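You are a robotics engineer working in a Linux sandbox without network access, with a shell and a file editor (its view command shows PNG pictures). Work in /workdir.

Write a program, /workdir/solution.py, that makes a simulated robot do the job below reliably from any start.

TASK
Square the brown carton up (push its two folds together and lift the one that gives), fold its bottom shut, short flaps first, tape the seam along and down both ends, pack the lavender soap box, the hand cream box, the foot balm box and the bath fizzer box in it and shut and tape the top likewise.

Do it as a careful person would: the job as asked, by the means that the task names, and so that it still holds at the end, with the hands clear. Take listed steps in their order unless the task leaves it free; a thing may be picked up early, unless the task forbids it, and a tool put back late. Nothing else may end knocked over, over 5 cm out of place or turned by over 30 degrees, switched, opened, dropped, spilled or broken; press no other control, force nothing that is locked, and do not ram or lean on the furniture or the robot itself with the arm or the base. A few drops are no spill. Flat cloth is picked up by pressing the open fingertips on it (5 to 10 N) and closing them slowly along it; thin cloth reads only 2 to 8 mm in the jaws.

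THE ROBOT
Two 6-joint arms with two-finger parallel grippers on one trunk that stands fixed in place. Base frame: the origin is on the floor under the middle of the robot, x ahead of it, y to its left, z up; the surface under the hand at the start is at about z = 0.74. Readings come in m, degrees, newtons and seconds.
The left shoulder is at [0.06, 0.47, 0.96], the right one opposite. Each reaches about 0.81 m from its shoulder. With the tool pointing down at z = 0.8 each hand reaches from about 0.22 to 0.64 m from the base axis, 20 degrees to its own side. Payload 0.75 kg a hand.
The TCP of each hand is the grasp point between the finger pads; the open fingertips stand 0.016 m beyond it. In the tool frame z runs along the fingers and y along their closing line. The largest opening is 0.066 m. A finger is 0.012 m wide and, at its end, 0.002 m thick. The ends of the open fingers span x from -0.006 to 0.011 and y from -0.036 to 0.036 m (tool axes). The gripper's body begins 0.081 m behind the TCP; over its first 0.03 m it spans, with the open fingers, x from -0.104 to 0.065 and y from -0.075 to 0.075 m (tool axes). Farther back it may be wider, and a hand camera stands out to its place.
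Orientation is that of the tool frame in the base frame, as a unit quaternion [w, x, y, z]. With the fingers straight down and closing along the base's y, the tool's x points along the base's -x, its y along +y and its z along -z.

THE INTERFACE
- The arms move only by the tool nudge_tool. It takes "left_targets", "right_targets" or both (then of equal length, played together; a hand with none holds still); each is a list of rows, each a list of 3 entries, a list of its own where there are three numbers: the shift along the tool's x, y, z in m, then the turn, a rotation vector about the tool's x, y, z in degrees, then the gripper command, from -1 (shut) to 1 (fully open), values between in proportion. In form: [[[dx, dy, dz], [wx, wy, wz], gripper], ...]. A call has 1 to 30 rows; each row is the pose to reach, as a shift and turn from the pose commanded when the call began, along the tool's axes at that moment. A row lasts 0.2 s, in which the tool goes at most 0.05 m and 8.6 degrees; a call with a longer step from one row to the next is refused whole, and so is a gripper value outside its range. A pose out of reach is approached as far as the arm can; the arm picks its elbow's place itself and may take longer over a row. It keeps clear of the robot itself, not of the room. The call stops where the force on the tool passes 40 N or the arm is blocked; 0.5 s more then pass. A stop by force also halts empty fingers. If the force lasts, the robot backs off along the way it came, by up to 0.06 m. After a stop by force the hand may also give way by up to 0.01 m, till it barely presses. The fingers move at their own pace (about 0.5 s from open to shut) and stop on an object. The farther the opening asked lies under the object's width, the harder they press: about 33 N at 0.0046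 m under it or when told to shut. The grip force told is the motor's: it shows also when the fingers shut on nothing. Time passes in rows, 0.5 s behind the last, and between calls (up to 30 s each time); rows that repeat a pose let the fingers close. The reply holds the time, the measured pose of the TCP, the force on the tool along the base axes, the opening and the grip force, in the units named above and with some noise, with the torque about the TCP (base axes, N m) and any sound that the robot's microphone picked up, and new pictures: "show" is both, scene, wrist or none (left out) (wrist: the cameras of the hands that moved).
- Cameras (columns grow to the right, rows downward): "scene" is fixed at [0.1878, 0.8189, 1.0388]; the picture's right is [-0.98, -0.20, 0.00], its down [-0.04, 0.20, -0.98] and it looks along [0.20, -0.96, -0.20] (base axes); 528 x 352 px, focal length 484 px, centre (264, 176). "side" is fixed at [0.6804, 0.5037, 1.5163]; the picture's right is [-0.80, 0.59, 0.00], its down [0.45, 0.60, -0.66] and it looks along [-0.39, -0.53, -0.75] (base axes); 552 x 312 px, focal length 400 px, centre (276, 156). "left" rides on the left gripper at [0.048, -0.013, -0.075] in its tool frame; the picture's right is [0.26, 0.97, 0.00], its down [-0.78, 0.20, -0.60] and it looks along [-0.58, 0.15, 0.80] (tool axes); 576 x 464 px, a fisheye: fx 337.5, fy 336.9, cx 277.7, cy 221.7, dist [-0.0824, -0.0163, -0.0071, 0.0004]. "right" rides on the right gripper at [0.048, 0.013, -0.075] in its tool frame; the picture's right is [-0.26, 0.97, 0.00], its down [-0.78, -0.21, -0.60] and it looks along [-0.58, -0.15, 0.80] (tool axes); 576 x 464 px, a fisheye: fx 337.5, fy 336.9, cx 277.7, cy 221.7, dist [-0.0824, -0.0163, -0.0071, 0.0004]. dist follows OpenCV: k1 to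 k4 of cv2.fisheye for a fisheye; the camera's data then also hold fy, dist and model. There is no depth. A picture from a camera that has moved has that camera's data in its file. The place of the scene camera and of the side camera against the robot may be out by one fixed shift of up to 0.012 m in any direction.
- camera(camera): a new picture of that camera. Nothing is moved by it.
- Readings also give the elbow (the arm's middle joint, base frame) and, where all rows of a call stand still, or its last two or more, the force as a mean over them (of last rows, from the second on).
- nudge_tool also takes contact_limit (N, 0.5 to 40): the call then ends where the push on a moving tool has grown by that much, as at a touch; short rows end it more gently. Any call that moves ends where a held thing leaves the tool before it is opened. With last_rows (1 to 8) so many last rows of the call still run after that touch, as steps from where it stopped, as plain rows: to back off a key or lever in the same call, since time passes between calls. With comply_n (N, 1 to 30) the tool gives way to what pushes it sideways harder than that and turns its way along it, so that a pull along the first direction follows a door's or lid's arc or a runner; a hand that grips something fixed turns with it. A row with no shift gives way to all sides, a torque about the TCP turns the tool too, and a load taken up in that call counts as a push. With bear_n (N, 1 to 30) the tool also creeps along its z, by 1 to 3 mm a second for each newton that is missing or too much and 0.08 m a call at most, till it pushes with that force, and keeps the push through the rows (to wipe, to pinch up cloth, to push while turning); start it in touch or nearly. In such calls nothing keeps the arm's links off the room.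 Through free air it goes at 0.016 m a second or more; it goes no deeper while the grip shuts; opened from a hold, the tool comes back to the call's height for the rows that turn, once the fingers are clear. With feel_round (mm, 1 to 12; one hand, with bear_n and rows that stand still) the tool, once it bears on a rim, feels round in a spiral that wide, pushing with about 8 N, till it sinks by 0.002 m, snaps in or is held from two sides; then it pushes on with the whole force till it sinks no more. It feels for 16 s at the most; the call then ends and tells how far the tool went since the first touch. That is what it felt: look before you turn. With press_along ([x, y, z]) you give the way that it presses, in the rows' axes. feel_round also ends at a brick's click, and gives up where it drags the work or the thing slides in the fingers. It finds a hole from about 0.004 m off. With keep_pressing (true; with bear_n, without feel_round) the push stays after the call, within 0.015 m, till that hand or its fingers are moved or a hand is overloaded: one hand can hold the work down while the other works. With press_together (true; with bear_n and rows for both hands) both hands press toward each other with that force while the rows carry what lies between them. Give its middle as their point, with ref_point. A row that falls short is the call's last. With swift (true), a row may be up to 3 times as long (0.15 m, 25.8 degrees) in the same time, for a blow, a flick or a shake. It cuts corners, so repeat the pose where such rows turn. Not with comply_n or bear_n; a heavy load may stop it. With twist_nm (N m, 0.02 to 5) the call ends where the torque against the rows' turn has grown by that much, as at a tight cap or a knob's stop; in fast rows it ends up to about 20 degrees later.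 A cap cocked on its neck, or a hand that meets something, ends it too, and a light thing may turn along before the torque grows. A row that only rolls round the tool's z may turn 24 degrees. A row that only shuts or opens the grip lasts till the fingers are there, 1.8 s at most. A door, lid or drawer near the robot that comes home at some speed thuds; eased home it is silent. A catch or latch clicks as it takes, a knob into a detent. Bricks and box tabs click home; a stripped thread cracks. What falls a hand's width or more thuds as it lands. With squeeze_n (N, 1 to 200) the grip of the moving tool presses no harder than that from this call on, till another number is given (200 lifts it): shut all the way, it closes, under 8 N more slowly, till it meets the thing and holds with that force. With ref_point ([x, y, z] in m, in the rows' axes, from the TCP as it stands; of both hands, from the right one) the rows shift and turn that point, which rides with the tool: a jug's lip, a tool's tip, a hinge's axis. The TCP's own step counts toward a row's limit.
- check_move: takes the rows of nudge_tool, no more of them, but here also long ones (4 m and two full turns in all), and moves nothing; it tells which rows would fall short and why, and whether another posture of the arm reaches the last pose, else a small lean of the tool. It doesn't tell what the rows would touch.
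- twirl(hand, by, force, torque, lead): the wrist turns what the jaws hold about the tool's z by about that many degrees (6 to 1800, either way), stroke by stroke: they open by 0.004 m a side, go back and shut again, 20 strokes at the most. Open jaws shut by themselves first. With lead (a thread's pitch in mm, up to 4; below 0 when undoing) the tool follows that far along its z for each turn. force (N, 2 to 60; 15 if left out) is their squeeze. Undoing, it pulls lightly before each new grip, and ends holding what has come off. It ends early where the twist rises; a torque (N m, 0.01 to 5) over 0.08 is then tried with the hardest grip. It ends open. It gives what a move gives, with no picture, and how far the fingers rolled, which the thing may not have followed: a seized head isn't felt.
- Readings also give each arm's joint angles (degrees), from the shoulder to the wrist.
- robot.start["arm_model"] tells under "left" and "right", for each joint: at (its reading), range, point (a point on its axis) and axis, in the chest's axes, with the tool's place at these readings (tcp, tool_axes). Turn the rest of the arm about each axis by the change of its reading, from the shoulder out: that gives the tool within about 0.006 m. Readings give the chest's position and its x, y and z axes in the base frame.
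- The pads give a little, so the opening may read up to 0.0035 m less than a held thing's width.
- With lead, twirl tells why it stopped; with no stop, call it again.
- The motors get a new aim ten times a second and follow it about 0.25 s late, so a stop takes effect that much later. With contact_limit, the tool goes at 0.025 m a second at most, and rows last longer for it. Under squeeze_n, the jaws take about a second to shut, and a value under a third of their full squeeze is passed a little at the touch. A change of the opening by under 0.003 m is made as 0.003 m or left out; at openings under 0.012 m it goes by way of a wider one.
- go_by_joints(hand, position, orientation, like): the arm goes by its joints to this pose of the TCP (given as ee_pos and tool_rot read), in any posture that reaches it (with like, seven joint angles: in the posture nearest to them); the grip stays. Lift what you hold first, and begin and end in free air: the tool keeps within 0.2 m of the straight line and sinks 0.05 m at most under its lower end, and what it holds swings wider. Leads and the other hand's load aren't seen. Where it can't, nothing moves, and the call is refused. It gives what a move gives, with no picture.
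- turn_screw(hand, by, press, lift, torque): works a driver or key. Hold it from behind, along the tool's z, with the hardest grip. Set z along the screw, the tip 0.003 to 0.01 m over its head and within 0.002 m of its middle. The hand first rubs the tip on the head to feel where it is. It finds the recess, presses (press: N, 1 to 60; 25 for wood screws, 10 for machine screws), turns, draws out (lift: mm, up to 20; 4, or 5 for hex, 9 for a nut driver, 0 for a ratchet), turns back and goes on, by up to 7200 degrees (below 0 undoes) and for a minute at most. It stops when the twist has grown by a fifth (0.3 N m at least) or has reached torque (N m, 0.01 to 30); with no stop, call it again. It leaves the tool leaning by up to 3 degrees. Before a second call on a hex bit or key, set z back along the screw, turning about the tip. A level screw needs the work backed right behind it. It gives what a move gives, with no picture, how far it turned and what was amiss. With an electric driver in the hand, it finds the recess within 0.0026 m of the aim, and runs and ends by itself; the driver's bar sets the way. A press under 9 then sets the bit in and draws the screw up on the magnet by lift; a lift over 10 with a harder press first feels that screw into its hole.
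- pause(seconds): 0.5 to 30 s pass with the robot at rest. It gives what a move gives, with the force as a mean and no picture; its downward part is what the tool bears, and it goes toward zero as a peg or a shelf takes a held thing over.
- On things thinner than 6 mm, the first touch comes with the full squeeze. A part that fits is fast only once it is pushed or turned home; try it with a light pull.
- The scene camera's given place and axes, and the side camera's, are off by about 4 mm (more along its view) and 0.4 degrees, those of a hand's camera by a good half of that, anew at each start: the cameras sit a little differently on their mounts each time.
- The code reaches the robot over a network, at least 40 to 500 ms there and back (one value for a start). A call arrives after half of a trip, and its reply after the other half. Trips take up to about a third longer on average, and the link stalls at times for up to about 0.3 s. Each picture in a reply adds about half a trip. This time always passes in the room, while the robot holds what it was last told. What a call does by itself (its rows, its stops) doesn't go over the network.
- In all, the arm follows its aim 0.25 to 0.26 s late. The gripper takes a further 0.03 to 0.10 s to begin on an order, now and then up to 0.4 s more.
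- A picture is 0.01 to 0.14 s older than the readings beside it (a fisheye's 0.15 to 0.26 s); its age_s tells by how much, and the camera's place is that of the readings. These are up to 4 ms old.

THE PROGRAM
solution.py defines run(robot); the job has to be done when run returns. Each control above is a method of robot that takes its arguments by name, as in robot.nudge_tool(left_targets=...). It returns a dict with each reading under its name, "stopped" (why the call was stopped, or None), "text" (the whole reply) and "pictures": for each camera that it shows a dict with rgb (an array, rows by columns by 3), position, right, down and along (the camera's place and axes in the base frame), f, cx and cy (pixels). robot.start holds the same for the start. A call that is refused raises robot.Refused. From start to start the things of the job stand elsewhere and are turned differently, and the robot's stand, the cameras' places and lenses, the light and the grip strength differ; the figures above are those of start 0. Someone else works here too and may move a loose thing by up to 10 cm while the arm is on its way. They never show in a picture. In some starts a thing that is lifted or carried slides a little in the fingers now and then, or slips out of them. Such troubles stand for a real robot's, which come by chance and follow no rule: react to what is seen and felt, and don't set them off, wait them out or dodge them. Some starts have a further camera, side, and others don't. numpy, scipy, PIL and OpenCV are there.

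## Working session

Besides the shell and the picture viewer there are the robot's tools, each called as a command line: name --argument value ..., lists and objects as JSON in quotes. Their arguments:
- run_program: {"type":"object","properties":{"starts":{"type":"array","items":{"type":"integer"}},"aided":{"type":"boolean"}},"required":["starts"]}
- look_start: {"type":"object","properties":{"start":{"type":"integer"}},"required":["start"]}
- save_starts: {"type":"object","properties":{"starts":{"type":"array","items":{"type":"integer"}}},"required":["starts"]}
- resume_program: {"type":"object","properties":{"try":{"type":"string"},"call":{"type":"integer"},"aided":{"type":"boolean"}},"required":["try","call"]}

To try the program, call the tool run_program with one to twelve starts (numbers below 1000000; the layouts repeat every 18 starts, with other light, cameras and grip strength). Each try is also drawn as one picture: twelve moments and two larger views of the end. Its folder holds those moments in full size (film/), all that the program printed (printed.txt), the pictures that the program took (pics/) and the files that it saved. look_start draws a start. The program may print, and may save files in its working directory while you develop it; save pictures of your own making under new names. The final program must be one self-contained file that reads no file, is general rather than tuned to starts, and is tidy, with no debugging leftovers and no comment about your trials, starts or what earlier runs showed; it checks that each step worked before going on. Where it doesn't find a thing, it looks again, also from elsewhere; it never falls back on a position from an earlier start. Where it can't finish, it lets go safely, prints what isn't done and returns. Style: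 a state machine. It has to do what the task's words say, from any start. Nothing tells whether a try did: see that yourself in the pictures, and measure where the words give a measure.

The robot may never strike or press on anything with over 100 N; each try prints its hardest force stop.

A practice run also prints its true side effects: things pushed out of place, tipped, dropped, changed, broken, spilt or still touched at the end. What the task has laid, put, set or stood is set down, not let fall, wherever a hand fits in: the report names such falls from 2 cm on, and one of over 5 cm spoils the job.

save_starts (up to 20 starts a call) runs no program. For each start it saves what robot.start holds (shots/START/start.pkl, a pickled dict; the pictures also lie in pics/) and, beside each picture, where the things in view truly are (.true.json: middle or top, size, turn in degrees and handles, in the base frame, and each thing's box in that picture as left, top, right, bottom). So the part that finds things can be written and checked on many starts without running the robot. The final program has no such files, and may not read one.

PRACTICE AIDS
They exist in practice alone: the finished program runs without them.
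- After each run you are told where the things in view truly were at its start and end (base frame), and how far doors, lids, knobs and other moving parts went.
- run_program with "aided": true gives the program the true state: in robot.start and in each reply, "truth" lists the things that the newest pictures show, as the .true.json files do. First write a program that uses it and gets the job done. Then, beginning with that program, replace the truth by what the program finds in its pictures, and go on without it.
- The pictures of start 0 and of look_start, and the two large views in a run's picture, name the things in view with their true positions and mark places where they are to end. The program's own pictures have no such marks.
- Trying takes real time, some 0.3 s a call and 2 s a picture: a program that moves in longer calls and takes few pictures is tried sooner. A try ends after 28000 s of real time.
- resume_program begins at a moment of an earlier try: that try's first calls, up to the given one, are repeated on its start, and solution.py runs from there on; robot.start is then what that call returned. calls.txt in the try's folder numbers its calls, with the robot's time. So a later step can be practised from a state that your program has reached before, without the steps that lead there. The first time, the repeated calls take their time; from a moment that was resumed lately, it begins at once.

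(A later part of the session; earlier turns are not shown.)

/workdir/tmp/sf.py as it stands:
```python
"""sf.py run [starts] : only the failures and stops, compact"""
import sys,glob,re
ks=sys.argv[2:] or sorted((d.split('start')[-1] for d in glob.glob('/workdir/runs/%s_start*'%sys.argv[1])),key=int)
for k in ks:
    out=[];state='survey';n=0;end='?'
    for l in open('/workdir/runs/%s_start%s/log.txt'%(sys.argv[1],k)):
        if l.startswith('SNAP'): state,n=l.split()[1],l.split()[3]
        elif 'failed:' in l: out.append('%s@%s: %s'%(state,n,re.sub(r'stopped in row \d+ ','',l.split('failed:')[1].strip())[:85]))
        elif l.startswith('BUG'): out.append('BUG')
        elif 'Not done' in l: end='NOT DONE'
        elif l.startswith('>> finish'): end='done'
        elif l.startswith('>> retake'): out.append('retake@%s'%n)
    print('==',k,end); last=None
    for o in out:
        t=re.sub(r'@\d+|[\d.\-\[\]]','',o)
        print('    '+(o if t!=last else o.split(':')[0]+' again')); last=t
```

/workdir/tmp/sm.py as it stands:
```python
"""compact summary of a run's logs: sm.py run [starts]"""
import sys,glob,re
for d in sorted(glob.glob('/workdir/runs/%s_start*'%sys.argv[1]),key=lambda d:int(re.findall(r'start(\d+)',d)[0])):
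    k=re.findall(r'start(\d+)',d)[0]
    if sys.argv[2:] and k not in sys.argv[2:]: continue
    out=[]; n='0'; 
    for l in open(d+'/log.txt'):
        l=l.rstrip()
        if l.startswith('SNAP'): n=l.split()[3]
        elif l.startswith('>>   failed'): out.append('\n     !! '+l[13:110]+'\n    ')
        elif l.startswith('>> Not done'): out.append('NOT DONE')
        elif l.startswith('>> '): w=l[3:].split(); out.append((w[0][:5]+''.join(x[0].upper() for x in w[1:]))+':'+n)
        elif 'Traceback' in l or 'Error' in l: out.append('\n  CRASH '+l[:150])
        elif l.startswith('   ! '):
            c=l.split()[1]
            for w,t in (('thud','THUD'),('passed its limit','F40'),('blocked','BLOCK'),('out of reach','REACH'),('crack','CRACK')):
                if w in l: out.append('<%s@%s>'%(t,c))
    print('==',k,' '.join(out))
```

```bash
cd /workdir && cat src/80_job.py
```

```text
# ----------------------------------------------------------------- the job

SQUARING_PLACE, CREASING_PLACE = on_table(0.39, -0.05, -90), on_table(0.38, -0.1, 110)
BOTTOM_PLACE, TOP_PLACE = on_table(0.395, -0.08, 167), on_table(0.385, -0.11, 158)
SQUARING, BOTTOM, TOP = "squaring the carton", "shutting and taping the bottom", "shutting and taping the top"
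TIDYING = "putting the tray back"
MOST_FAILURES, MOST_VISITS = 3, 12


class Job(Workbench):
    """The state machine. Each state is a method that returns the name of the next one, or raises Trouble."""

    def __init__(self, robot):
        super().__init__(robot)
        self.tray_home = self.gun_home = self.stroke = None
        self.to_do = [SQUARING, BOTTOM, *BOXES, TOP, TIDYING]
        self.visits, self.failures = Counter(), Counter()

    def step(self, state):
        print(state.replace("_", " "))
        self.visits[state] += 1
        try:
            following = getattr(self, state)()
        except Exception as trouble:
            print("  failed:", trouble)
            self.failures[state] += 1
            following = "draw_back"
        return "give_up" if self.failures[state] > MOST_FAILURES or self.visits[following] > MOST_VISITS else following

    def done(self, part):
        self.to_do = [other for other in self.to_do if other != part]

    def survey(self):
        """Look over the table from high up and find the flat carton and the tray roughly."""
        self.views, self.sightings = [], []
        for y, tilt in ((0.16, -20), (0.16, -38), (0.44, -20)):
            self.move(Pose((0.28, y, 1.08), aim(0, tilt)), Pose((0.28, -y - 0.04, 1.08), aim(0, tilt)), speed=0.2)
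            self.views += [self.look(hand) for hand in HANDS]
        (self.flat, flat_score), (self.tray, tray_score) = (max(map(spot, self.views), key=lambda found: found[1])
                                                            for spot in (spot_flat, spot_tray))
        expect(min(flat_score, tray_score) > 0.25, "the flat carton or the tray does not show")
        self.table = Table(self.views, [self.flat @ corners_of(*FLAT_BLOCK), self.tray @ TRAY_SHAPE])
        return "calibrate"

    def calibrate(self):
        """Learn how far the motors' readings are out: the right arm's from the flat carton, the left's from the tray."""
        expect(self.sight("right", "flat", 9) > 4, "the right camera cannot make out the flat carton")
        expect(self.sight("left", "tray", 9) > 4, "the left camera cannot make out the tray")
        self.learn()
        return "take_stock"

    def take_stock(self):
        """Find the tape gun and the boxes, and map the free part of the table."""
        self.find_gun([view for view in self.views if view.hand == "right"])
        self.table = Table(self.views, [self.flat @ corners_of(*FLAT_BLOCK), self.tray @ TRAY_SHAPE]
                           + [self.gun @ corners_of(*part) for part in GUN_PARTS])
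        self.find_boxes([view for view in self.views if view.hand == "left"][-5:], BOXES)
        self.tray_home, self.gun_home = self.tray_home or self.tray, self.gun_home or self.gun
        return "clear_tray"

    def packing_place(self):
        """The best place to pack in: well on the table, and as far from the left shoulder as that hand reaches down into it."""
        x = max(0.32, self.table.outline[:, 0, 0].min() + 0.055)
        return on_table(x, SHOULDER["left"][1] - np.sqrt(0.54 ** 2 - (x - SHOULDER["left"][0]) ** 2), 188)

    def picking_ease(self, boxes, rim):
        """How well boxes at these places can be picked up beside the carton with its long flaps spread."""
        blocks, ease = Carton(rim, ON_BOTTOM, (-75, 0, -75, 0)).blocks(), 1
        for name, place in boxes.items():
            ease = ease and min(ease, max(self.ease(plan, "carton", "tray", *BOXES, besides=blocks)
                                          for plan in picking_plans(place, BOXES[name])))
        return ease

    def clear_tray(self):
        """Slide the tray to the left, out of the carton's way."""
        def room(tray):
            boxes = {name: tray @ self.tray.inv() @ place for name, place in self.boxes.items()}
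            value = min(self.clearance(tray @ block_points(*TRAY_BLOCK), "tray", *BOXES) / 0.02, (self.table.depth([tray.p]) - 0.055) / 0.03,
                        (self.table.depth([place.p for place in boxes.values()]) + 0.015) / 0.02)
            return value > 0 and min(value, self.picking_ease(boxes, standing(self.packing_place(), ON_BOTTOM)))

        x, y = self.tray.p[:2]
        goals = [on_table(a, b, self.tray.yaw) for b in np.arange(0.34, y + 0.04, -0.015)
                 for a in sorted(np.arange(0.34, 0.52, 0.02), key=lambda a: abs(a - np.clip(x, 0.38, 0.44)))]
        goal = easiest(goals, room)
        if goal:
            self.forget("tray")
            self.slide_tray(goal)
            self.find_tray_and_boxes()
        return "align_flat"

    def squaring_ease(self, flat):
        opened = Carton(flat @ lying(0), ON_FLAPS)
        room = min(self.clearance(flat @ block_points(*FLAT_BLOCK), "carton") / 0.015, 
                   self.table.depth(flat @ [(NEAR_FOLD, 0, 0), (FAR_FOLD, 0, 0)]) / 0.01 - 7)
        ease = room > 0 and min(room, self.ease(squaring_plan(flat) + straightening_plan(flat, 40), "carton"))
        plans = pinching_plans(opened, ["right"], [0], swinging_up(opened, CREASING_PLACE @ Pose(R=rot_z(180))), SWING_BEND)
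        return ease and min(ease, max((self.ease(plan, "carton") for plan in plans), default=0))

    def align_flat(self):
        """Drag the flat carton to where both hands can work on its folds."""
        places = [moved(SQUARING_PLACE, x, y, yaw) for x in np.arange(-0.09, 0.12, 0.015) for y in np.arange(-0.135, 0.1, 0.015)
                  for yaw in (0, -10, 10, -20, 20)]
        goal = easiest(by_distance(places, SQUARING_PLACE), self.squaring_ease)
        expect(goal, "there is no room to square the carton")
        if self.squaring_ease(self.flat) < 0.5 * self.squaring_ease(goal):
            way = slide_way(self.flat, goal, lambda place: self.clearance(place @ block_points(*FLAT_BLOCK), "carton"))
            expect(way, "there is no way to drag the flat carton")
            axes = {hand: [aim(SIDE[hand] * heading, tilt, roll) for tilt in (25, 12, 35) for heading in (70, 40, 90) for roll in (180, 90, -90)]
                    for hand in HANDS}
            self.forget("flat")
            if self.slide([self.flat] + way, {hand: product([(x, 0, FLAT_TOP)], axes[hand]) for hand, x in zip(HANDS, (-0.03, 0.17))}, 6, "carton"):
                self.flat = goal
            else:
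                way = [Pose(place.p + (place.R - self.flat.R) @ FLAT_MIDDLE, self.flat.R) for place in [self.flat] + way[:9]]
                expect(self.slide(way, {"right": product([FLAT_MIDDLE], axes["right"])}, 6, "carton"), "the flat carton is out of reach")
                self.flat = way[-1]
        return "sight_flat"

    def sight_flat(self):
        """Let both cameras see the flat carton, which also ties the two arms' errors together."""
        self.park("left")
        found = [self.sight(hand, "flat", 3) for hand in HANDS[::-1]]
        expect(found[0], "the flat carton does not show")
        self.learn()
        return "open_flat" if found[1] and self.squaring_ease(self.flat) > 0 else "align_flat"

    def open_flat(self):
        """Push the two folds together and lift the far one, which gives."""
        flat, force = self.flat, 6 + 4 * self.visits["open_flat"]
        self.take_up(squaring_plan(flat), (SHUT, OPEN))
        self.move(backstop(flat, -0.109, 0.02), poke(flat, 0.248, 0.02), speed=0.06)
        self.settle(*HANDS)
        self.move(backstop(flat, -0.109, 0.0025, 0, 4), poke(flat, 0.248, 0.007, 0, 7), speed=0.025)
        touches = backstop(flat, -0.09, 0.0025, 10, 4), poke(flat, 0.248, 0.007, 3, 7)
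        self.move(*touches, speed=0.02)
        near, far = ((flat.inv() @ (self.arms[hand].pose @ touch.point))[0] for hand, touch in zip(HANDS, touches))
        expect(abs(far - near - 0.337) < 0.012, "the fingers are not on both folds")
        self.move(backstop(flat, near, 0.0025, max(0.7 * force, 10), 5), poke(flat, far - 0.001, 0.025, force, 1), speed=0.03, hold=1)
        self.move(backstop(flat, near, 0.0025, force / 2, 4), [lift_fold(flat, near, a, force) for a in (25, 45, 65, 90)], speed=0.04)
        self.move(backstop(flat, near, 0.0025, 0, 3), [lift_fold(flat, near, a, 2) for a in (75, 60, 45, 33)], speed=0.06)
        self.move(backstop(flat, near - 0.04, 0.05), lift_fold(flat, near, 33, 0).shifted(flat.R @ (0.03, 0, 0.05)), speed=0.08)
        self.carton = half_open(flat @ Pose((near - NEAR_FOLD, 0, 0)))
        self.find_carton(skew=12)
        return "straighten"

    def straighten(self):
        """Bend the walls well past square, so that they spring back to it."""
        flat, first = self.carton.rim @ lying(self.carton.skew).inv(), min(88 - self.carton.skew, 80)
        self.take_up(straightening_plan(flat, first), (SHUT, OPEN))
        self.move(backstop(flat, -0.112, 0.004), straddle(flat, NEAR_FOLD, first, back=0.024), speed=0.05)
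        self.move(backstop(flat, NEAR_FOLD, 0.0025, 2, 4), speed=0.025)
        stages = [(angle, 7, 3) for angle in np.linspace(first + 6, 85, 4)] + [(94, 8, 5)]
        self.move(backstop(flat, NEAR_FOLD, 0.0025, 5, 4), [straddle(flat, NEAR_FOLD, *stage) for stage in stages], speed=0.06)
        flat = flat.shifted(0, 0, self.right.miss(straddle(flat, NEAR_FOLD, 94))[2])
        self.move(right=straddle(flat, NEAR_FOLD, 94, 7, 18), speed=0.03)
        self.move([backstop(flat, x, z) for x, z in ((-0.12, 0.02), (-0.16, 0.09), (-0.2, 0.16))], speed=0.12)
        angle = 94
        for stages in (((100, 5, 18), (112, 3, 16)),) + (((124, 1, 12), (136, 1, 12)),) * 3:
            flat = flat.shifted(self.right.miss(straddle(flat, NEAR_FOLD, angle)) * (1, 1, 0))
            self.move(right=[straddle(flat, NEAR_FOLD, max(a, angle), *forces) for a, *forces in stages], speed=0.05)
            height = (flat.inv() @ (self.right.pose @ UPPER_FINGER))[2] - 2 * BOARD
            angle = max(180 - np.degrees(np.arcsin(min(1, height / WIDTH))), 104)
            if angle > 132:
                break
        self.wait(4)
        flat = flat.shifted(self.right.miss(straddle(flat, NEAR_FOLD, angle)) * (1, 1, 0))
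        self.move(right=[straddle(flat, NEAR_FOLD, a, 0, 2) for a in (125, 112, 100, 88)] + [straddle(flat, NEAR_FOLD, 86, up=0.06)], speed=0.05)
        self.carton = Carton(on_table(*flat.p[:2], flat.yaw) @ lying(0), ON_FLAPS)
        self.find_carton(10, [self.carton.skewed(skew) for skew in (25, 50)])
        expect(abs(self.carton.skew) < 9, "the carton is not square yet")
        return "stand_up"

    def stand_up(self):
        """Swing the lying carton up by a flap, bottom upward."""
        carton = self.carton
        self.done(SQUARING)
        for yaw, y, x in product((-70, -90), (-0.1, -0.14, -0.06, -0.19), (0.38, 0.35, 0.42)):
            rims = swinging_up(carton, on_table(x, y, yaw))
            if (self.carton_room(rims[-1]) > 0.5 and all(self.clearance(carton.at(rim).points(), "carton") > 0.01 for rim in rims[2:])
                    and self.pinch(["right"], [0], rims, SWING_BEND)):
                self.find_carton()
                return "fold_short_flaps"
        raise Trouble("the lying carton is out of reach")

    def closing_ease(self, carton):
        """For the bottom: long flaps, tape and turning over. For the top, where it cannot be moved in between: all flaps and tape."""
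        plan = folding_plan(carton.rim, min(*carton.angles[::2], 50) - 5) + taping_plan(carton.rim)
        if carton.depth == ON_BOTTOM:
            return self.ease(creasing_plan(carton) + plan, "carton")
        shut = Carton(carton.rim, carton.depth, [90] * 4)
        swept = np.vstack([shut.at(flipped(shut, angle, 0.02)).points() for angle in (45, 90, 135)])
        return min(self.ease(plan + flipping_plan(shut), "carton"), self.clearance(swept, "carton") / 0.015)

    def fold_short_flaps(self):
        """Fold both short flaps in and crease them, so that they stay down."""
        if self.carton.depth == ON_FLAPS:
            self.place_carton(lambda carton: self.ease(creasing_plan(carton), "carton"), CREASING_PLACE)
        else:
            self.place_carton(self.closing_ease, TOP_PLACE)
        carton = self.carton
        self.take_up(creasing_plan(carton), (0.054, 0.054))
        self.work(crease, carton, (0, 0.055, 0.054, 0.015), speed=0.06)
        self.settle(*HANDS, within=0.003)
        self.work(crease, carton, *[(angle, radius, 0.054, 0, force) for angle, radius, force in (
            (0, 0.055, 0), (20, 0.052, 2), (45, 0.048, 3), (70, 0.044, 5), (90, 0.04, 6), (110, 0.038, 6))], speed=0.05)
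        for angle, opening in ((130, 0.036), (145, 0.028), (155, 0.022)):
            self.work(crease, carton, (angle, 0.036, opening, 0, 7), opening=opening, speed=0.02, hold=2, squeeze_n=15)
        self.wait(5)
        self.work(crease, carton, (130, 0.036, 0.054), (90, 0.04, 0.054), (50, 0.05, 0.054, 0.02), opening=0.054, speed=0.06, squeeze_n=200)
        self.rise(*HANDS, height=0.045)
        self.carton.angles[1::2] = 90
        return "fold_long_flaps"

    def fold_long_flaps(self):
        """Fold both long flaps over and leave the left hand holding them down."""
        self.find_carton()
        if self.carton.depth == ON_FLAPS:
            self.place_carton(self.closing_ease, BOTTOM_PLACE)
        rim, first = self.carton.rim, min(*self.carton.angles[::2], 50) - 5
        self.take_up(folding_plan(rim, first), (OPEN, SHUT))
        self.work(fold, rim, (first, 0.055, 0.015), speed=0.06)
        self.settle(*HANDS, within=0.003)
        self.work(fold, rim, *[(angle, np.interp(angle, (35, 90), (0.055, 0.043)), 0, np.interp(angle, (-60, 35, 90), (0, 4, 8)))
                               for angle in np.linspace(first + 10, 90, 8)], speed=0.05)
        expect(all(self.arms[hand].miss(fold(rim, hand, 90, 0.043))[2] < 0.012 for hand in HANDS), "the long flaps do not go down")
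        self.move([hold_seam(rim, *stage) for stage in ((0, 7, 7), (42, 7, 7), (42, 0, 15))], turn=20, hold=1)
        self.left.holds, self.left.source = "flaps", hold_seam(rim, 42, 0, 15)
        self.carton.angles[::2] = 90
        self.move(right=[fold(rim, "right", 90, 0.04, 0.01), fold(rim, "right", 90, 0.04, 0.06).shifted(rim.R @ (0, 0.04, 0))], speed=0.06)
        return "fetch_gun"

    def fetch_gun(self):
        """Take the tape gun by its handle."""
        self.find_carton()
        for _ in range(3):
            grasp = self.gun @ GUN_GRASP
            self.go("right", [grasp.shifted(0, 0, 0.09), grasp], OPEN)
            place, share = fit_gun([self.look("right")], self.gun)
            if share > 0.4 and place.gap(self.gun)[0] < 0.015:
                break
            self.find_gun([])
        else:
            raise Trouble("the tape gun does not lie where it was seen")
        self.gun, grasp = place, place @ GUN_GRASP
        self.move(right=[grasp.shifted(0, 0, 0.05), grasp.shifted(0, 0, 0.01)], speed=0.06, opening=0.046)
        self.settle("right")
        self.move(right=grasp, speed=0.025, hold=1)
        self.settle("right", within=0.003)
        self.grip("right", SHUT, 6)
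        expect(abs(self.right.width - HANDLE_WIDTH) < 0.005, "the fingers are not on the gun's handle")
        self.right.holds, self.right.load, self.right.source = "tape gun", GUN_LOAD, self.gun_home @ GUN_GRASP
        self.move(right=grasp.shifted(0, 0, 0.15), speed=0.05, hold=2)
        return "tape" if self.right.has_grip() and measure_hold(self.look("right"), self.right.pose) else "retake_gun"

    def retake_gun(self):
        """The gun has slipped in the fingers or out of them: take it afresh."""
        self.empty_hand("right")
        return "fetch_gun"

    def tape(self):
        """Lead the gun up the far wall and along the seam."""
        rim = self.carton.rim
        self.move(self.left.source, speed=0.05)
        self.go("right", taping_plan(rim)[0][2])
        hold = measure_hold(self.look("right"), self.right.pose)
        if not hold:
            return "retake_gun"
        stroke = self.stroke = Stroke(self, rim, hold, (-0.15, 0, -0.03, 8, 0, 0))
        stroke.run((-0.128, 0.006, -0.052, 8, 0, 0))
        stroke.correct()
        stroke.lay("the far end", *[(x + shift, 0.006, z, lean, 5, 0) for x, lean in ((-0.104, 7), (-0.096, 5), (-0.088, 4))
                                    for shift, z in ((0, -0.052), (0.004, -0.04))])
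        x, lean = stroke.station[[0, 3]]
        stroke.lay("the far end", (x + 0.007, 0.006, -0.014, lean + 1, 5, 0), (x + 0.015, 0.006, -0.008, lean + 1, 5, 0))
        stroke.run((stroke.station[0], 0.004, 0.004, lean + 2, 5, 0), (-0.096, 0, 0.02, 3, 3, 0), (-0.094, -0.004, 0.028, -3, 0, 0))
        stroke.correct(0.003)
        x = -0.087 + stroke.trail()
        stroke.run((x - 0.006, -0.004, 0.028, -3, 0, 0), (x, -0.004, SEAM, -3, 2, -6))
        stroke.roll(-0.005, x + 0.024, -0.036, -0.01)
        self.rise("left", height=0.075)
        self.move([hold_down(rim, 0.06), hold_down(rim, 0, 3), hold_down(rim, 0, 16)], speed=0.06, hold=1)
        stroke.roll(-0.008, 0.026, 0.06)
        stroke.expect_whole("the seam")
        return "tape_end"

    def tape_end(self):
        """Lead the gun over the near edge, down that wall, and tip it back, which cuts the tape."""
        stroke = self.stroke
        stroke.run((0.094, -0.008, stroke.station[2], -3, 1, -8), (0.096, -0.008, 0.032, 10, 0, 0), (0.094, -0.01, 0.036, FULL_LEAN, 0, 0))
        stroke.correct()
        stroke.feel_top()
        if stroke.hears("snap"):
            stroke.lay("the near edge", (0.07, -0.01, SEAM, FULL_LEAN, 0, -5))
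        stroke.run((0.104, -0.01, SEAM, FULL_LEAN, 0, -5), (0.118, -0.012, SEAM - 0.004, FULL_LEAN, 0, -3))
        stroke.descend(-0.012, self.carton.skew)
        broken = stroke.hears("snap")
        for lean in (54, 45, 35, 25):
            stroke.run((stroke.station[0] + 0.002, -0.014, -0.044, lean, -3, 0))
            if stroke.hears("snap"):
                break
            stroke.correct(0.006)
        expect(not broken, "the tape has broken on the near end")
        self.done(BOTTOM if self.carton.depth == ON_FLAPS else TOP)
        return "return_gun"

    def return_gun(self):
        """Put the tape gun away and let go of the carton."""
        self.end_stroke()
        self.empty_hand("right")
        self.rise("left")
        self.left.holds = None
        return "turn_over" if self.carton.depth == ON_FLAPS else "clear_carton"

    def end_stroke(self):
        stroke, self.stroke = self.stroke, None
        if stroke:
            stroke.leave()

    def turn_over(self):
        """Squeeze the carton between the hands and turn it onto its taped bottom, also from where it stands on its end."""
        self.find_carton()
        first = 0 if self.carton.stands() else 90
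        carton = Carton(flipped(self.carton, -first, 0), ON_FLAPS, [90] * 4)
        self.take_up(flipping_plan(carton, first), (SHUT, OPEN))
        self.settle(*HANDS)
        self.work(flip, carton, (first, 0), (first, 0, 0, 8), speed=0.03, hold=1)
        self.heard = ""
        for last in range(first + 45, 181, 45):
            self.work(flip, carton, *[(angle, 0.02, 0, 8) for angle in np.linspace(last - 45, last, 5)], speed=0.08, turn=25)
            if "thud" in self.heard:
                self.work(flip, carton, (last, 0.02, 0.04), speed=0.05)
                break
        else:
            self.work(flip, carton, (180, -0.002, 0, 8), speed=0.04, hold=1)
            self.work(flip, carton, (180, 0, 0.04), speed=0.05)
        self.carton, *others = carton.turnings()
        self.find_carton(guesses=others)
        return "spread_flaps" if self.carton.depth == ON_BOTTOM else "turn_over"

    def packing_ease(self, carton):
        rim = carton.rim
        swept = np.vstack([Carton(rim, ON_BOTTOM, (angle, 0) * 2).points() for angle in (-90, -120, -150)])
        ease = max(0, self.clearance(swept, "carton") / 0.015)
        ease = ease and min(ease, self.ease(packing_plan(rim) + spreading_plan(rim), "carton"))
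        return ease and min(ease, self.picking_ease(self.boxes, rim))

    def spread_flaps(self):
        """Bend the long top flaps outward, to make room for the hand."""
        self.place_carton(self.packing_ease, self.packing_place(), range(-70, 41, 10))
        rim = self.carton.rim
        self.take_up(spreading_plan(rim), (OPEN, OPEN))
        self.settle(*HANDS, within=0.003)
        self.work(spread, rim, (0, 0.05, 0.012), speed=0.04)
        self.work(spread, rim, *[(angle, 0.05, 0, min(angle / 30, 4)) for angle in range(10, 151, 20)], speed=0.05)
        self.work(spread, rim, *[(angle,) for angle in range(130, 49, -20)], speed=0.06)
        self.rise(*HANDS, height=0.08)
        self.carton.angles[::2] = -80
        self.find_carton()
        expect(max(self.carton.angles[::2]) < -60, "the long flaps stand in the way")
        return "pick_box"

    def pick_box(self):
        """Take the next box from the tray."""
        name = next(name for name in BOXES if name in self.boxes)
        box, arm, seat = BOXES[name], self.left, box_seat(self.carton.rim, BOXES[name])
        self.park("right")
        for _ in range(3):
            plans = sorted(picking_plans(self.boxes[name], box), key=lambda plan: plan[0][2][1].gap(seat)[1])
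            plan = easiest(plans, lambda plan: 3 * self.ease(plan, name, "tray"))
            expect(plan, f"the {name} is out of reach")
            self.go("left", plan[0][2], OPEN)
            place, score = match_top([self.look("left")], box, self.boxes[name], 0.012, range(-6, 7, 2))
            if score > 0.25:
                break
            self.find_boxes([], [name])
        else:
            raise Trouble(f"the {name} does not lie where it was seen")
        grasp = place @ self.boxes[name].inv() @ plan[0][2][1]
        self.move(grasp.shifted(0, 0, 0.03), speed=0.06, opening=box_opening(box))
        self.settle("left")
        self.move(grasp, speed=0.04)
        self.settle("left")
        self.grip("left", SHUT, 7, squeeze_n=12)
        expect(abs(arm.width - box.size[1]) < 0.006, f"the fingers are not on the {name}")
        arm.holds, arm.load, arm.source = name, box_grasp(box).inv() @ block_points(*box_block(box)), grasp
        self.boxes[name] = place
        self.move(grasp.shifted(0, 0, 0.08), speed=0.08, hold=1)
        expect(arm.has_grip(), f"the {name} has slipped out of the fingers")
        return "set_box"

    def set_box(self):
        """Set the box in the hand down in the carton."""
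        arm = self.left
        name, seat = arm.holds, box_seat(self.carton.rim, BOXES[arm.holds])
        self.go("left", [seat.shifted(0, 0, 0.12), seat])
        self.settle("left", within=0.003)
        self.move(seat.shifted(0, 0, 0.04), speed=0.06)
        self.settle("left", within=0.003)
        self.lead(seat.shifted(0, 0, -0.002), speed=0.025, hold=1, contact_limit=12)
        expect(arm.pose.p[2] < seat.p[2] + 0.018, f"the {name} does not come down to the carton's floor")
        self.grip("left", arm.width + 0.009, 3, squeeze_n=200)
        arm.holds, arm.load = None, NO_LOAD
        del self.boxes[name]
        self.done(name)
        self.rise("left", height=0.12)
        if self.boxes:
            return "pick_box"
        self.find_carton()
        return "fold_short_flaps"

    def clear_carton(self):
        """Slide the finished carton away from where the tray belongs."""
        self.find_carton()
        carton, home = self.carton, Block(self.tray_home, *TRAY_BLOCK)

        def room(rim):
            return min(self.carton_room(rim), home.distance(carton.at(rim).points()) / 0.025)

        if room(carton.rim) < 0.5:
            shifts = sorted(product(np.arange(-0.04, 0.13, 0.02), np.arange(-0.26, 0, 0.02), [0]), key=np.linalg.norm)
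            goal = easiest((carton.rim.shifted(shift) for shift in shifts), room)
            expect(goal, "there is no room for the finished carton")
            grips = product([(0, 0, BOARD)], [aim(heading, 20, roll) for heading in (60, 30, 90) for roll in (180, 90, -90)])
            expect(self.slide([carton.rim.toward(goal, t) for t in (0, 0.5, 1)], {"right": grips}, 9, "carton"), "the carton is out of reach")
            self.carton = carton.at(goal)
            self.find_carton()
        return "return_tray"

    def return_tray(self):
        """Slide the tray back to where it stood."""
        for _ in range(3):
            self.find_tray(self.inspect("left", self.tray @ TRAY_SHAPE, 2))
            if self.tray.gap(self.tray_home)[0] < 0.025:
                self.done(TIDYING)
                return "finish"
            self.slide_tray(Pose(self.tray_home.p, self.tray.R))
        raise Trouble("the tray is not back in its place")

    def finish(self):
        """Take the hands clear."""
        for hand in HANDS:
            self.park(hand)
        return None

    # When a step has gone wrong.

    def empty_hand(self, hand):
        """Put back what a hand holds; if it has lost that, look for it."""
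        arm = self.arms[hand]
        name = arm.holds
        if arm.has_grip():
            self.gun = self.gun_home if name == "tape gun" else self.gun
            self.put_back(hand)
            return
        arm.holds, arm.load, below = None, NO_LOAD, on_table(*arm.pose.p[:2], self.gun.yaw)
        self.grip(hand, OPEN, 2, squeeze_n=200)
        if name == "tape gun":
            self.gun = below
            self.find_gun([])
        elif np.all(np.abs(self.carton.rim.inv() @ below.p)[:2] < BODY[:2] - 0.02):
            del self.boxes[name]
            self.done(name)
        else:
            self.find_boxes(self.inspect(hand, below @ TRAY_SHAPE, 3), [name])

    def draw_back(self):
        """Let go of the carton, get the hands into free air and empty them."""
        with suppress(Trouble):
            self.end_stroke()
        for hand, arm in self.arms.items():
            if arm.holds == "flaps":
                arm.holds = None
            if not arm.holds and arm.opening < 0.04 and arm.width > 0.001:
                self.grip(hand, 0.05, 3, squeeze_n=200)
            with suppress(Trouble):
                self.move(**{hand: [arm.pose, arm.pose @ Pose((0, 0, 0 if arm.holds else -0.02))]}, speed=0.06)
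            with suppress(Trouble):
                self.rise(hand, height=np.clip(1.0 - arm.pose.p[2], 0.02, 0.1))
        for hand, arm in self.arms.items():
            if arm.holds:
                self.empty_hand(hand)
        return "look_again"

    def look_again(self):
        """See how the carton stands now and go on from there."""
        if self.tray_home is None:
            return "survey"
        if SQUARING in self.to_do:
            self.carton = self.carton or half_open(self.flat)
            self.forget("flat")
            self.park("left")
            if self.sight("right", "flat", 2):
                self.carton = None
                self.learn()
                self.find_tray_and_boxes()
                return "align_flat" if self.tray.gap(self.tray_home)[0] > 0.04 else "clear_tray"
        self.find_carton(12 if SQUARING in self.to_do else 3, self.carton.mishaps(BOTTOM not in self.to_do))
        carton, long_flaps = self.carton, self.carton.angles[::2]
        if carton.depth == ON_FLAPS and BOTTOM not in self.to_do:
            return "turn_over"
        if not carton.stands():
            return "straighten" if abs(carton.skew) > 9 else "stand_up"
        if carton.depth == ON_BOTTOM and self.boxes:
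            self.find_tray_and_boxes()
            return "pick_box" if max(long_flaps) < -60 else "spread_flaps"
        if TOP in self.to_do:
            return "fold_long_flaps" if max(long_flaps) > 20 else "fold_short_flaps"
        return "clear_carton"

    def give_up(self):
        """Leave things as safe and tidy as can be, and tell what is not done."""
        for state in (self.draw_back, self.return_tray, self.finish) if self.tray_home else (self.draw_back, self.finish):
            with suppress(Exception):
                state()
        print("Not done:", "; ".join(f"packing the {part}" if part in BOXES else part for part in self.to_do) or "taking the hands clear")
        return None


def run(robot):
    job, state = Job(robot), "survey"
    while state:
        state = job.step(state)
```

```bash
cd /workdir && cat src/70_bench.py; python3 tmp/sm.py 088; python3 tmp/sf.py 088
```

```text
# ----------------------------------------------------------- the workbench

PARKED = {"left": Pose((0.30, 0.42, 1.06), aim(0)), "right": Pose((0.30, -0.45, 1.06), aim(0))}
LOW_THINGS = Block(Pose(), (-1, -2, 0), (2, 2, TABLE + 0.06))


class Workbench(Rig):
    """The arms with what is known of the things on the table, and the ways to find, reach and shift these."""

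    def __init__(self, robot):
        super().__init__(robot)
        self.table, self.flat, self.carton, self.tray, self.gun = LOW_THINGS, None, None, None, None
        self.boxes, self.views, self.sightings = {}, [], []

    # Keeping clear.

    def obstacles(self, *without):
        """All that is not in a hand. Until the small things have been found, one layer stands for them."""
        if self.gun is None:
            return [STAND, self.table, LOW_THINGS]
        things = {name: [Block(place, *box_block(BOXES[name]))] for name, place in self.boxes.items()}
        things["tray"] = [Block(self.tray, *TRAY_BLOCK)]
        things["tape gun"] = [Block(self.gun, *part) for part in GUN_PARTS]
        things["carton"] = self.carton.blocks() if self.carton else [Block(self.flat, *FLAT_BLOCK)]
        without += (self.left.holds, self.right.holds)
        return [STAND, self.table] + [block for name, blocks in things.items() if name not in without for block in blocks]

    def clearance(self, points, *without):
        return min(block.distance(points) for block in self.obstacles(*without))

    def ease(self, plan, *without, besides=()):
        """How comfortably a plan can be carried out: 1 is ample, 0 is not at all."""
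        tracks = []
        for hand, _, poses in plan:
            tracks.append(best_track(self.arms[hand], poses))
            if tracks[-1] is None:
                return 0.0
        blocks, least = self.obstacles(*without) + list(besides), min(1.0, *map(comfort, tracks))
        for (hand, points, _), track in zip(plan, tracks):
            for q in track:
                least = min(least, Space(self.arms[hand], blocks, points).room(q) / 0.015)
                if least <= 0:
                    return 0.0
        return least

    def space(self, hand):
        arm = self.arms[hand]
        return Space(arm, [TABLE_TOP] + self.obstacles(), np.vstack([hand_points(arm.opening), arm.load]), self.arms[OTHER[hand]])

    def travel(self, hand, goal):
        """Bring an arm round all obstacles into a posture. An idle other arm makes way if it has to."""
        other = self.arms[OTHER[hand]]
        for _ in range(3):
            self.anchor(hand)
            route = self.space(hand).route(goal)
            if not route and not other.holds and other.target.gap(PARKED[other.hand])[0] > 0.02:
                self.park(other.hand)
                route = self.space(hand).route(goal)
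            expect(route, f"the {hand} hand finds no way to {np.round(self.arms[hand].place(goal).p, 3)}")
            stopped = self.swing(hand, route)
            if stopped != FELL_SHORT:
                break
        expect(not stopped, f"the {hand} hand was stopped on its way: {stopped}")

    def go(self, hand, poses, opening=None):
        """Bring a hand to the first of these poses, in a posture that reaches the others too."""
        track = best_track(self.arms[hand], poses, -0.5)
        expect(track, f"the {hand} hand cannot reach {np.round(poses[0].p, 3)}")
        if opening is not None and opening != self.arms[hand].opening:
            self.grip(hand, opening, 2)
        self.travel(hand, track[0])

    def take_up(self, plan, openings):
        """Bring both hands to where a plan begins."""
        for (hand, _, poses), opening in zip(plan, openings):
            self.go(hand, poses, opening)

    def park(self, hand):
        self.go(hand, [PARKED[hand]])

    def rise(self, *hands, height=0.06):
        """Stop pressing and go straight up."""
        self.move(**{hand: [self.arms[hand].pose, self.arms[hand].pose.shifted(0, 0, height)] for hand in hands}, speed=0.08)

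    def work(self, touch, frame, *stages, **options):
        """Take both hands through some stages of a piece of work."""
        stopped = self.lead(*both(touch, frame, *stages), **options)
        if stopped and "left the tool" in stopped:
            stopped = self.lead(*both(touch, frame, stages[-1]), **options)
        expect(not stopped or "left the tool" in stopped, f"the hands were stopped: {stopped}")

    # Finding things.

    def inspect(self, hand, points, count=1):
        """Pictures of some points from different sides, taken with little travel."""
        arm, views = self.arms[hand], []
        if arm.opening != OPEN:
            self.grip(hand, OPEN, 2)
        postures = viewing_postures(self.space(hand), points, (0.26, 0.39), 30, 0.75)
        while postures and len(views) < count:
            self.travel(hand, min(postures, key=lambda q: np.abs(q - arm.q).max()))
            views.append(self.look(hand))
            postures = [q for q in postures if np.linalg.norm(arm.place(q).p - arm.target.p) > 0.1]
        return views

    def sight(self, hand, name, count):
        """Look at the flat carton or the tray from several postures. Returns how many of the looks told its place."""
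        shape, sight = {"flat": (flat_edges()[0][::6], sight_flat), "tray": (TRAY_SHAPE, sight_tray)}[name]
        place, found = getattr(self, name), 0
        self.grip(hand, OPEN, 1)
        space = self.space(hand)
        for q in telling_tour(space, viewing_postures(space, place @ shape, (0.21, 0.35), 70), count + 4):
            self.travel(hand, q)
            view = self.look(hand)
            self.views.append(view)
            camera = sight(view, place)
            if camera is not None:
                self.sightings.append(Sighting(hand, view.joints, view.mount, camera, name))
                found += 1
            if found == count:
                break
        self.park(hand)
        return found

    def forget(self, name):
        """The flat carton or the tray no longer lies where it was sighted."""
        self.sightings = [s._replace(place=f"{name} until {len(self.sightings)}") if s.place == name else s
                          for s in self.sightings]

    def learn(self):
        """Work out the arms' errors, and where the flat carton and the tray lie, from all sightings so far."""
        self.sightings, (errors, places, _) = explain(self.sightings)
        for hand, arm in self.arms.items():
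            arm.q = arm.q + errors[hand][:6] - arm.errors[:6]
            arm.errors = errors[hand]
        for view in self.views:
            view.pose = true_camera(view.hand, view.joints, view.mount, errors[view.hand])
        self.flat, self.tray = places.get("flat", self.flat), places.get("tray", self.tray)

    def find_tray(self, views):
        guess = max((spot_tray(view, self.tray.p, 0.3) for view in views), key=lambda found: found[1])[0]
        guess = moved(guess, 0, 0, 180 * (abs(wrap(guess.yaw - self.tray.yaw)) > 90))
        x, share, _ = fit_outline(views, is_not_mat, lambda x: [moved(guess, *x) @ TRAY_SHAPE], vec(0.02, 0.02, 6), crisp=False)
        expect(share > 0.4, "the tray does not show")
        self.tray = moved(guess, *x)

    def find_boxes(self, views, names):
        """Find these boxes on the tray or round it, with more pictures if need be."""
        for name in names:
            for reach in (0.17, 0.3, 0.4):
                place, score = find_box(views, BOXES[name], self.tray.p, reach, self.table)
                if score > 0.25:
                    break
                views = self.inspect("left", self.tray @ TRAY_SHAPE, 3)
            expect(score > 0.25, f"the {name} does not show")
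            self.boxes[name] = place

    def find_tray_and_boxes(self):
        views = self.inspect("left", self.tray @ TRAY_SHAPE, 3)
        self.find_tray(views)
        self.find_boxes(views, list(self.boxes))

    def find_gun(self, views):
        """Find the tape gun in these pictures or in new ones."""
        for _ in range(3):
            place, share = max(map(spot_gun, views), key=lambda found: found[1], default=(None, 0))
            if share > 0.4:
                self.gun = fit_gun(views, place)[0]
                return
            views = self.inspect("right", (self.gun or on_table(0.44, -0.52, 0)) @ np.vstack(GUN_SHAPE), 2)
        raise Trouble("the tape gun does not show")

    def find_carton(self, skew=3.0, guesses=()):
        """Measure the opened carton with two pictures, from the hands that are free."""
        hands = [hand for hand in HANDS if not self.arms[hand].holds]
        for enough in (0.55, 0.45, 0.38):
            views = [view for hand in hands for view in self.inspect(hand, self.carton.points(), 2 // len(hands))]
            expect(views, "there is no view of the carton")
            carton, share, _ = max((guess.search(views, skew) for guess in (self.carton, *guesses)), key=lambda fit: fit[1])
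            if share > enough:
                self.carton = carton
                return
        raise Trouble("the carton does not stand as it should")

    # Shifting things.

    def put_back(self, hand):
        """Set what a hand holds down where it belongs."""
        arm = self.arms[hand]
        self.go(hand, [arm.source.shifted(0, 0, 0.17), arm.source])
        self.move(**{hand: arm.source.shifted(0, 0, 0.05)}, speed=0.05)
        self.lead(**{hand: arm.source}, speed=0.025, hold=1, contact_limit=15)
        self.grip(hand, min(arm.width + 0.028, OPEN), 3, squeeze_n=200)
        arm.holds, arm.load = None, NO_LOAD
        self.rise(hand, height=0.1)

    def slide(self, way, grips, force, *without):
        """Press on a thing and take it along a way. grips: for each hand, points on the thing and tool axes to choose from.

        Returns False, with nothing moved, if a hand cannot follow the way."""
        def ease(hand, path):
            pressed = min(STAND.distance(pose.shifted(0, 0, -0.02) @ HAND_BODY) for pose in path)
            return pressed > 0 and min(pressed / 0.015, self.ease([(hand, hand_points(SHUT), path)], *without))

        paths = {hand: easiest((dragging(way, point, R) for point, R in choices), lambda path: ease(hand, path))
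                 for hand, choices in grips.items()}
        if not all(paths.values()):
            return False
        for hand, path in paths.items():
            self.go(hand, path, SHUT)
        self.move(**{hand: path[1] for hand, path in paths.items()}, speed=0.06)
        self.settle(*paths)
        self.move(**{hand: path[2:3] * 6 + path[3:] for hand, path in paths.items()}, speed=0.06, turn=20, hold=1, bear_n=force)
        leads = {hand: np.zeros(3) for hand in paths}
        for _ in range(3):
            misses = {hand: self.arms[hand].miss(path[-1]) * (1, 1, 0) for hand, path in paths.items()}
            if max(map(np.linalg.norm, misses.values())) < 0.008:
                break
            leads = {hand: np.clip(leads[hand] - misses[hand], -0.04, 0.04) for hand in paths}
            if self.lead(**{hand: path[-1].amended(leads[hand]) for hand, path in paths.items()}, speed=0.04, hold=2, bear_n=force):
                break
        self.rise(*paths, height=0.07)
        return True

    def slide_tray(self, goal):
        """Slide the tray, with what is on it, by a fingertip near its middle."""
        own = ("tray", *self.boxes)
        way = slide_way(self.tray, goal, lambda place: self.clearance(place @ block_points(*TRAY_BLOCK), *own))
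        expect(way, "there is no way to slide the tray")
        boxes = [Block(place, *box_block(BOXES[name])) for name, place in self.boxes.items()]
        spots = sorted(product(np.arange(-0.07, 0.071, 0.005), np.arange(-0.04, 0.041, 0.005), [TRAY_FLOOR]), key=np.linalg.norm)
        spots = [spot for spot in spots if self.table.depth([self.tray @ spot, goal @ spot]) > 0.025]
        fingers = hand_points(SHUT)
        for hand, gap in product(HANDS, (0.008, 0.004)):
            axes = [aim(heading, 8, roll) for heading in (SIDE[hand] * 45, SIDE[hand] * 90, 0) for roll in (90, -90, 180)]
            grips = ((spot, R) for spot in spots for R in axes
                     if all(box.distance(placed(FINGERTIP, R, self.tray @ spot) @ fingers) > gap for box in boxes))
            if self.slide(way, {hand: islice(grips, 60)}, 9, *own):
                self.boxes = {name: goal @ self.tray.inv() @ place for name, place in self.boxes.items()}
                self.tray = goal
                return
        raise Trouble("neither hand can slide the tray")

    def pinch(self, hands, flaps, rims, bend=0):
        """Take the carton by a flap, lead it through some rims and let go. Returns False if no hand can."""
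        plan = easiest(pinching_plans(self.carton, hands, flaps, rims, bend), lambda plan: self.ease(plan, "carton"))
        if not plan:
            return False
        hand, _, path = plan[0]
        arm = self.arms[hand]
        self.park(OTHER[hand])
        self.go(hand, path, OPEN)
        self.settle(hand, within=0.003)
        self.move(**{hand: path[1]}, speed=0.05)
        self.settle(hand, within=0.003)
        self.grip(hand, SHUT)
        expect(arm.width > 0.0005, "the fingers missed the flap")
        self.move(**{hand: path[2:-1]}, speed=0.07, turn=22, hold=1)
        self.grip(hand, OPEN, 3)
        self.move(**{hand: arm.target @ Pose((0, 0, -0.036))}, speed=0.06)
        self.carton = self.carton.at(standing(rims[-1], self.carton.depth))
        return True

    def squeeze(self, rims):
        """Take the carton between the hands, lead it through some rims and let go. Returns False if they cannot."""
        plan = carrying_plan(self.carton, rims)
        if min(self.carton.angles[::2]) < -20 or not self.ease(plan, "carton"):
            return False
        self.take_up(plan, (SHUT, OPEN))
        self.settle(*HANDS)
        for part, speed in ((slice(1, 3), 0.03), (slice(3, -1), 0.06), (slice(-1, None), 0.05)):
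            self.move(*[poses[part] for _, _, poses in plan], speed=speed, turn=20, hold=1)
        self.carton = self.carton.at(rims[-1])
        return True

    def carton_room(self, rim):
        """How well the carton would stand there: 1 is well on the table and clear of everything."""
        carton = self.carton.at(rim)
        return min((self.table.depth([rim.p]) - 0.04) / 0.015, self.clearance(carton.points(), "carton") / 0.015)

    def carry_carton(self, goal):
        """Take the carton to a place, or as far toward it as one grip reaches. Returns False if it cannot be taken."""
        carton, loaded = self.carton, len(self.boxes) < len(BOXES)
        way = slide_way(carton.rim, goal, lambda rim: self.clearance(carton.at(rim).points(), "carton"))
        upright = [k for k in range(4) if abs(carton.angles[k]) < 30]
        for count in (10, 8, 6, 4, 2) if way else ():
            lifted = [rim.shifted(0, 0, 0.002 if loaded else 0.008) for rim in [carton.rim] + way[:count]]
            if self.pinch(HANDS, upright, [carton.rim] + lifted + [way[count - 1].shifted(0, 0, -0.001)]):
                return True
        return bool(way) and max(self.carton.angles) > 45 and any(self.squeeze([carton.rim] + way[:count]) for count in (10, 6, 3))

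    def place_carton(self, ease, best, turns=range(-20, 21, 5)):
        """Unless ease(carton) is good where it stands, bring the carton to the nearest place to the best one where it is."""
        def worth(rim):
            value = ease(self.carton.at(rim))
            return value > 0 and min(value, self.carton_room(rim))

        self.carton = self.carton.facing(best.yaw)
        if worth(self.carton.rim) > 0.6:
            return
        places = [moved(best, x, y, yaw) for x in np.arange(-0.09, 0.1, 0.01) for y in np.arange(-0.1, 0.1, 0.0125) for yaw in turns]
        goal = easiest((standing(place, self.carton.depth) for place in by_distance(places, best)), worth)
        expect(goal, "there is no place on the table for the next step")
        for _ in range(4):
            if worth(self.carton.rim) > 0.8 * worth(goal) or not self.carry_carton(goal):
                break
            self.find_carton()
            self.carton = self.carton.facing(best.yaw)
            if worth(self.carton.rim) > 0.3 * worth(goal):
                break
        expect(worth(self.carton.rim) > 0, "the carton could not be brought to its place")
== 20 surve:0 calib:16 takeS:85 clearT:87 alignF:107 sightF:115 alignF:148 sightF:163 alignF:193 sightF:205
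== 24 surve:0 calib:16 takeS:93 clearT:95 
     !! the lavender soap box does not show
     drawB:142 lookA:148 alignF:178 <F40@190> 
     !! the hands were stopped: stopped in row 3 (left hand): the force on the tool passed its limit at 4
     drawB:192 lookA:198 strai:226 
     !! the right hand cannot reach [ 0.299 -0.275  0.794]
     drawB:232 lookA:240 alignF:263 sightF:277
== 20 ?
== 24 ?
    clear_tray@95: the lavender soap box does not show
    align_flat@178: the hands were stopped: (left hand): the force on the tool passed its limit at 47 N (
    straighten@226: the right hand cannot reach [ 0.299 -0.275  0.794]
```

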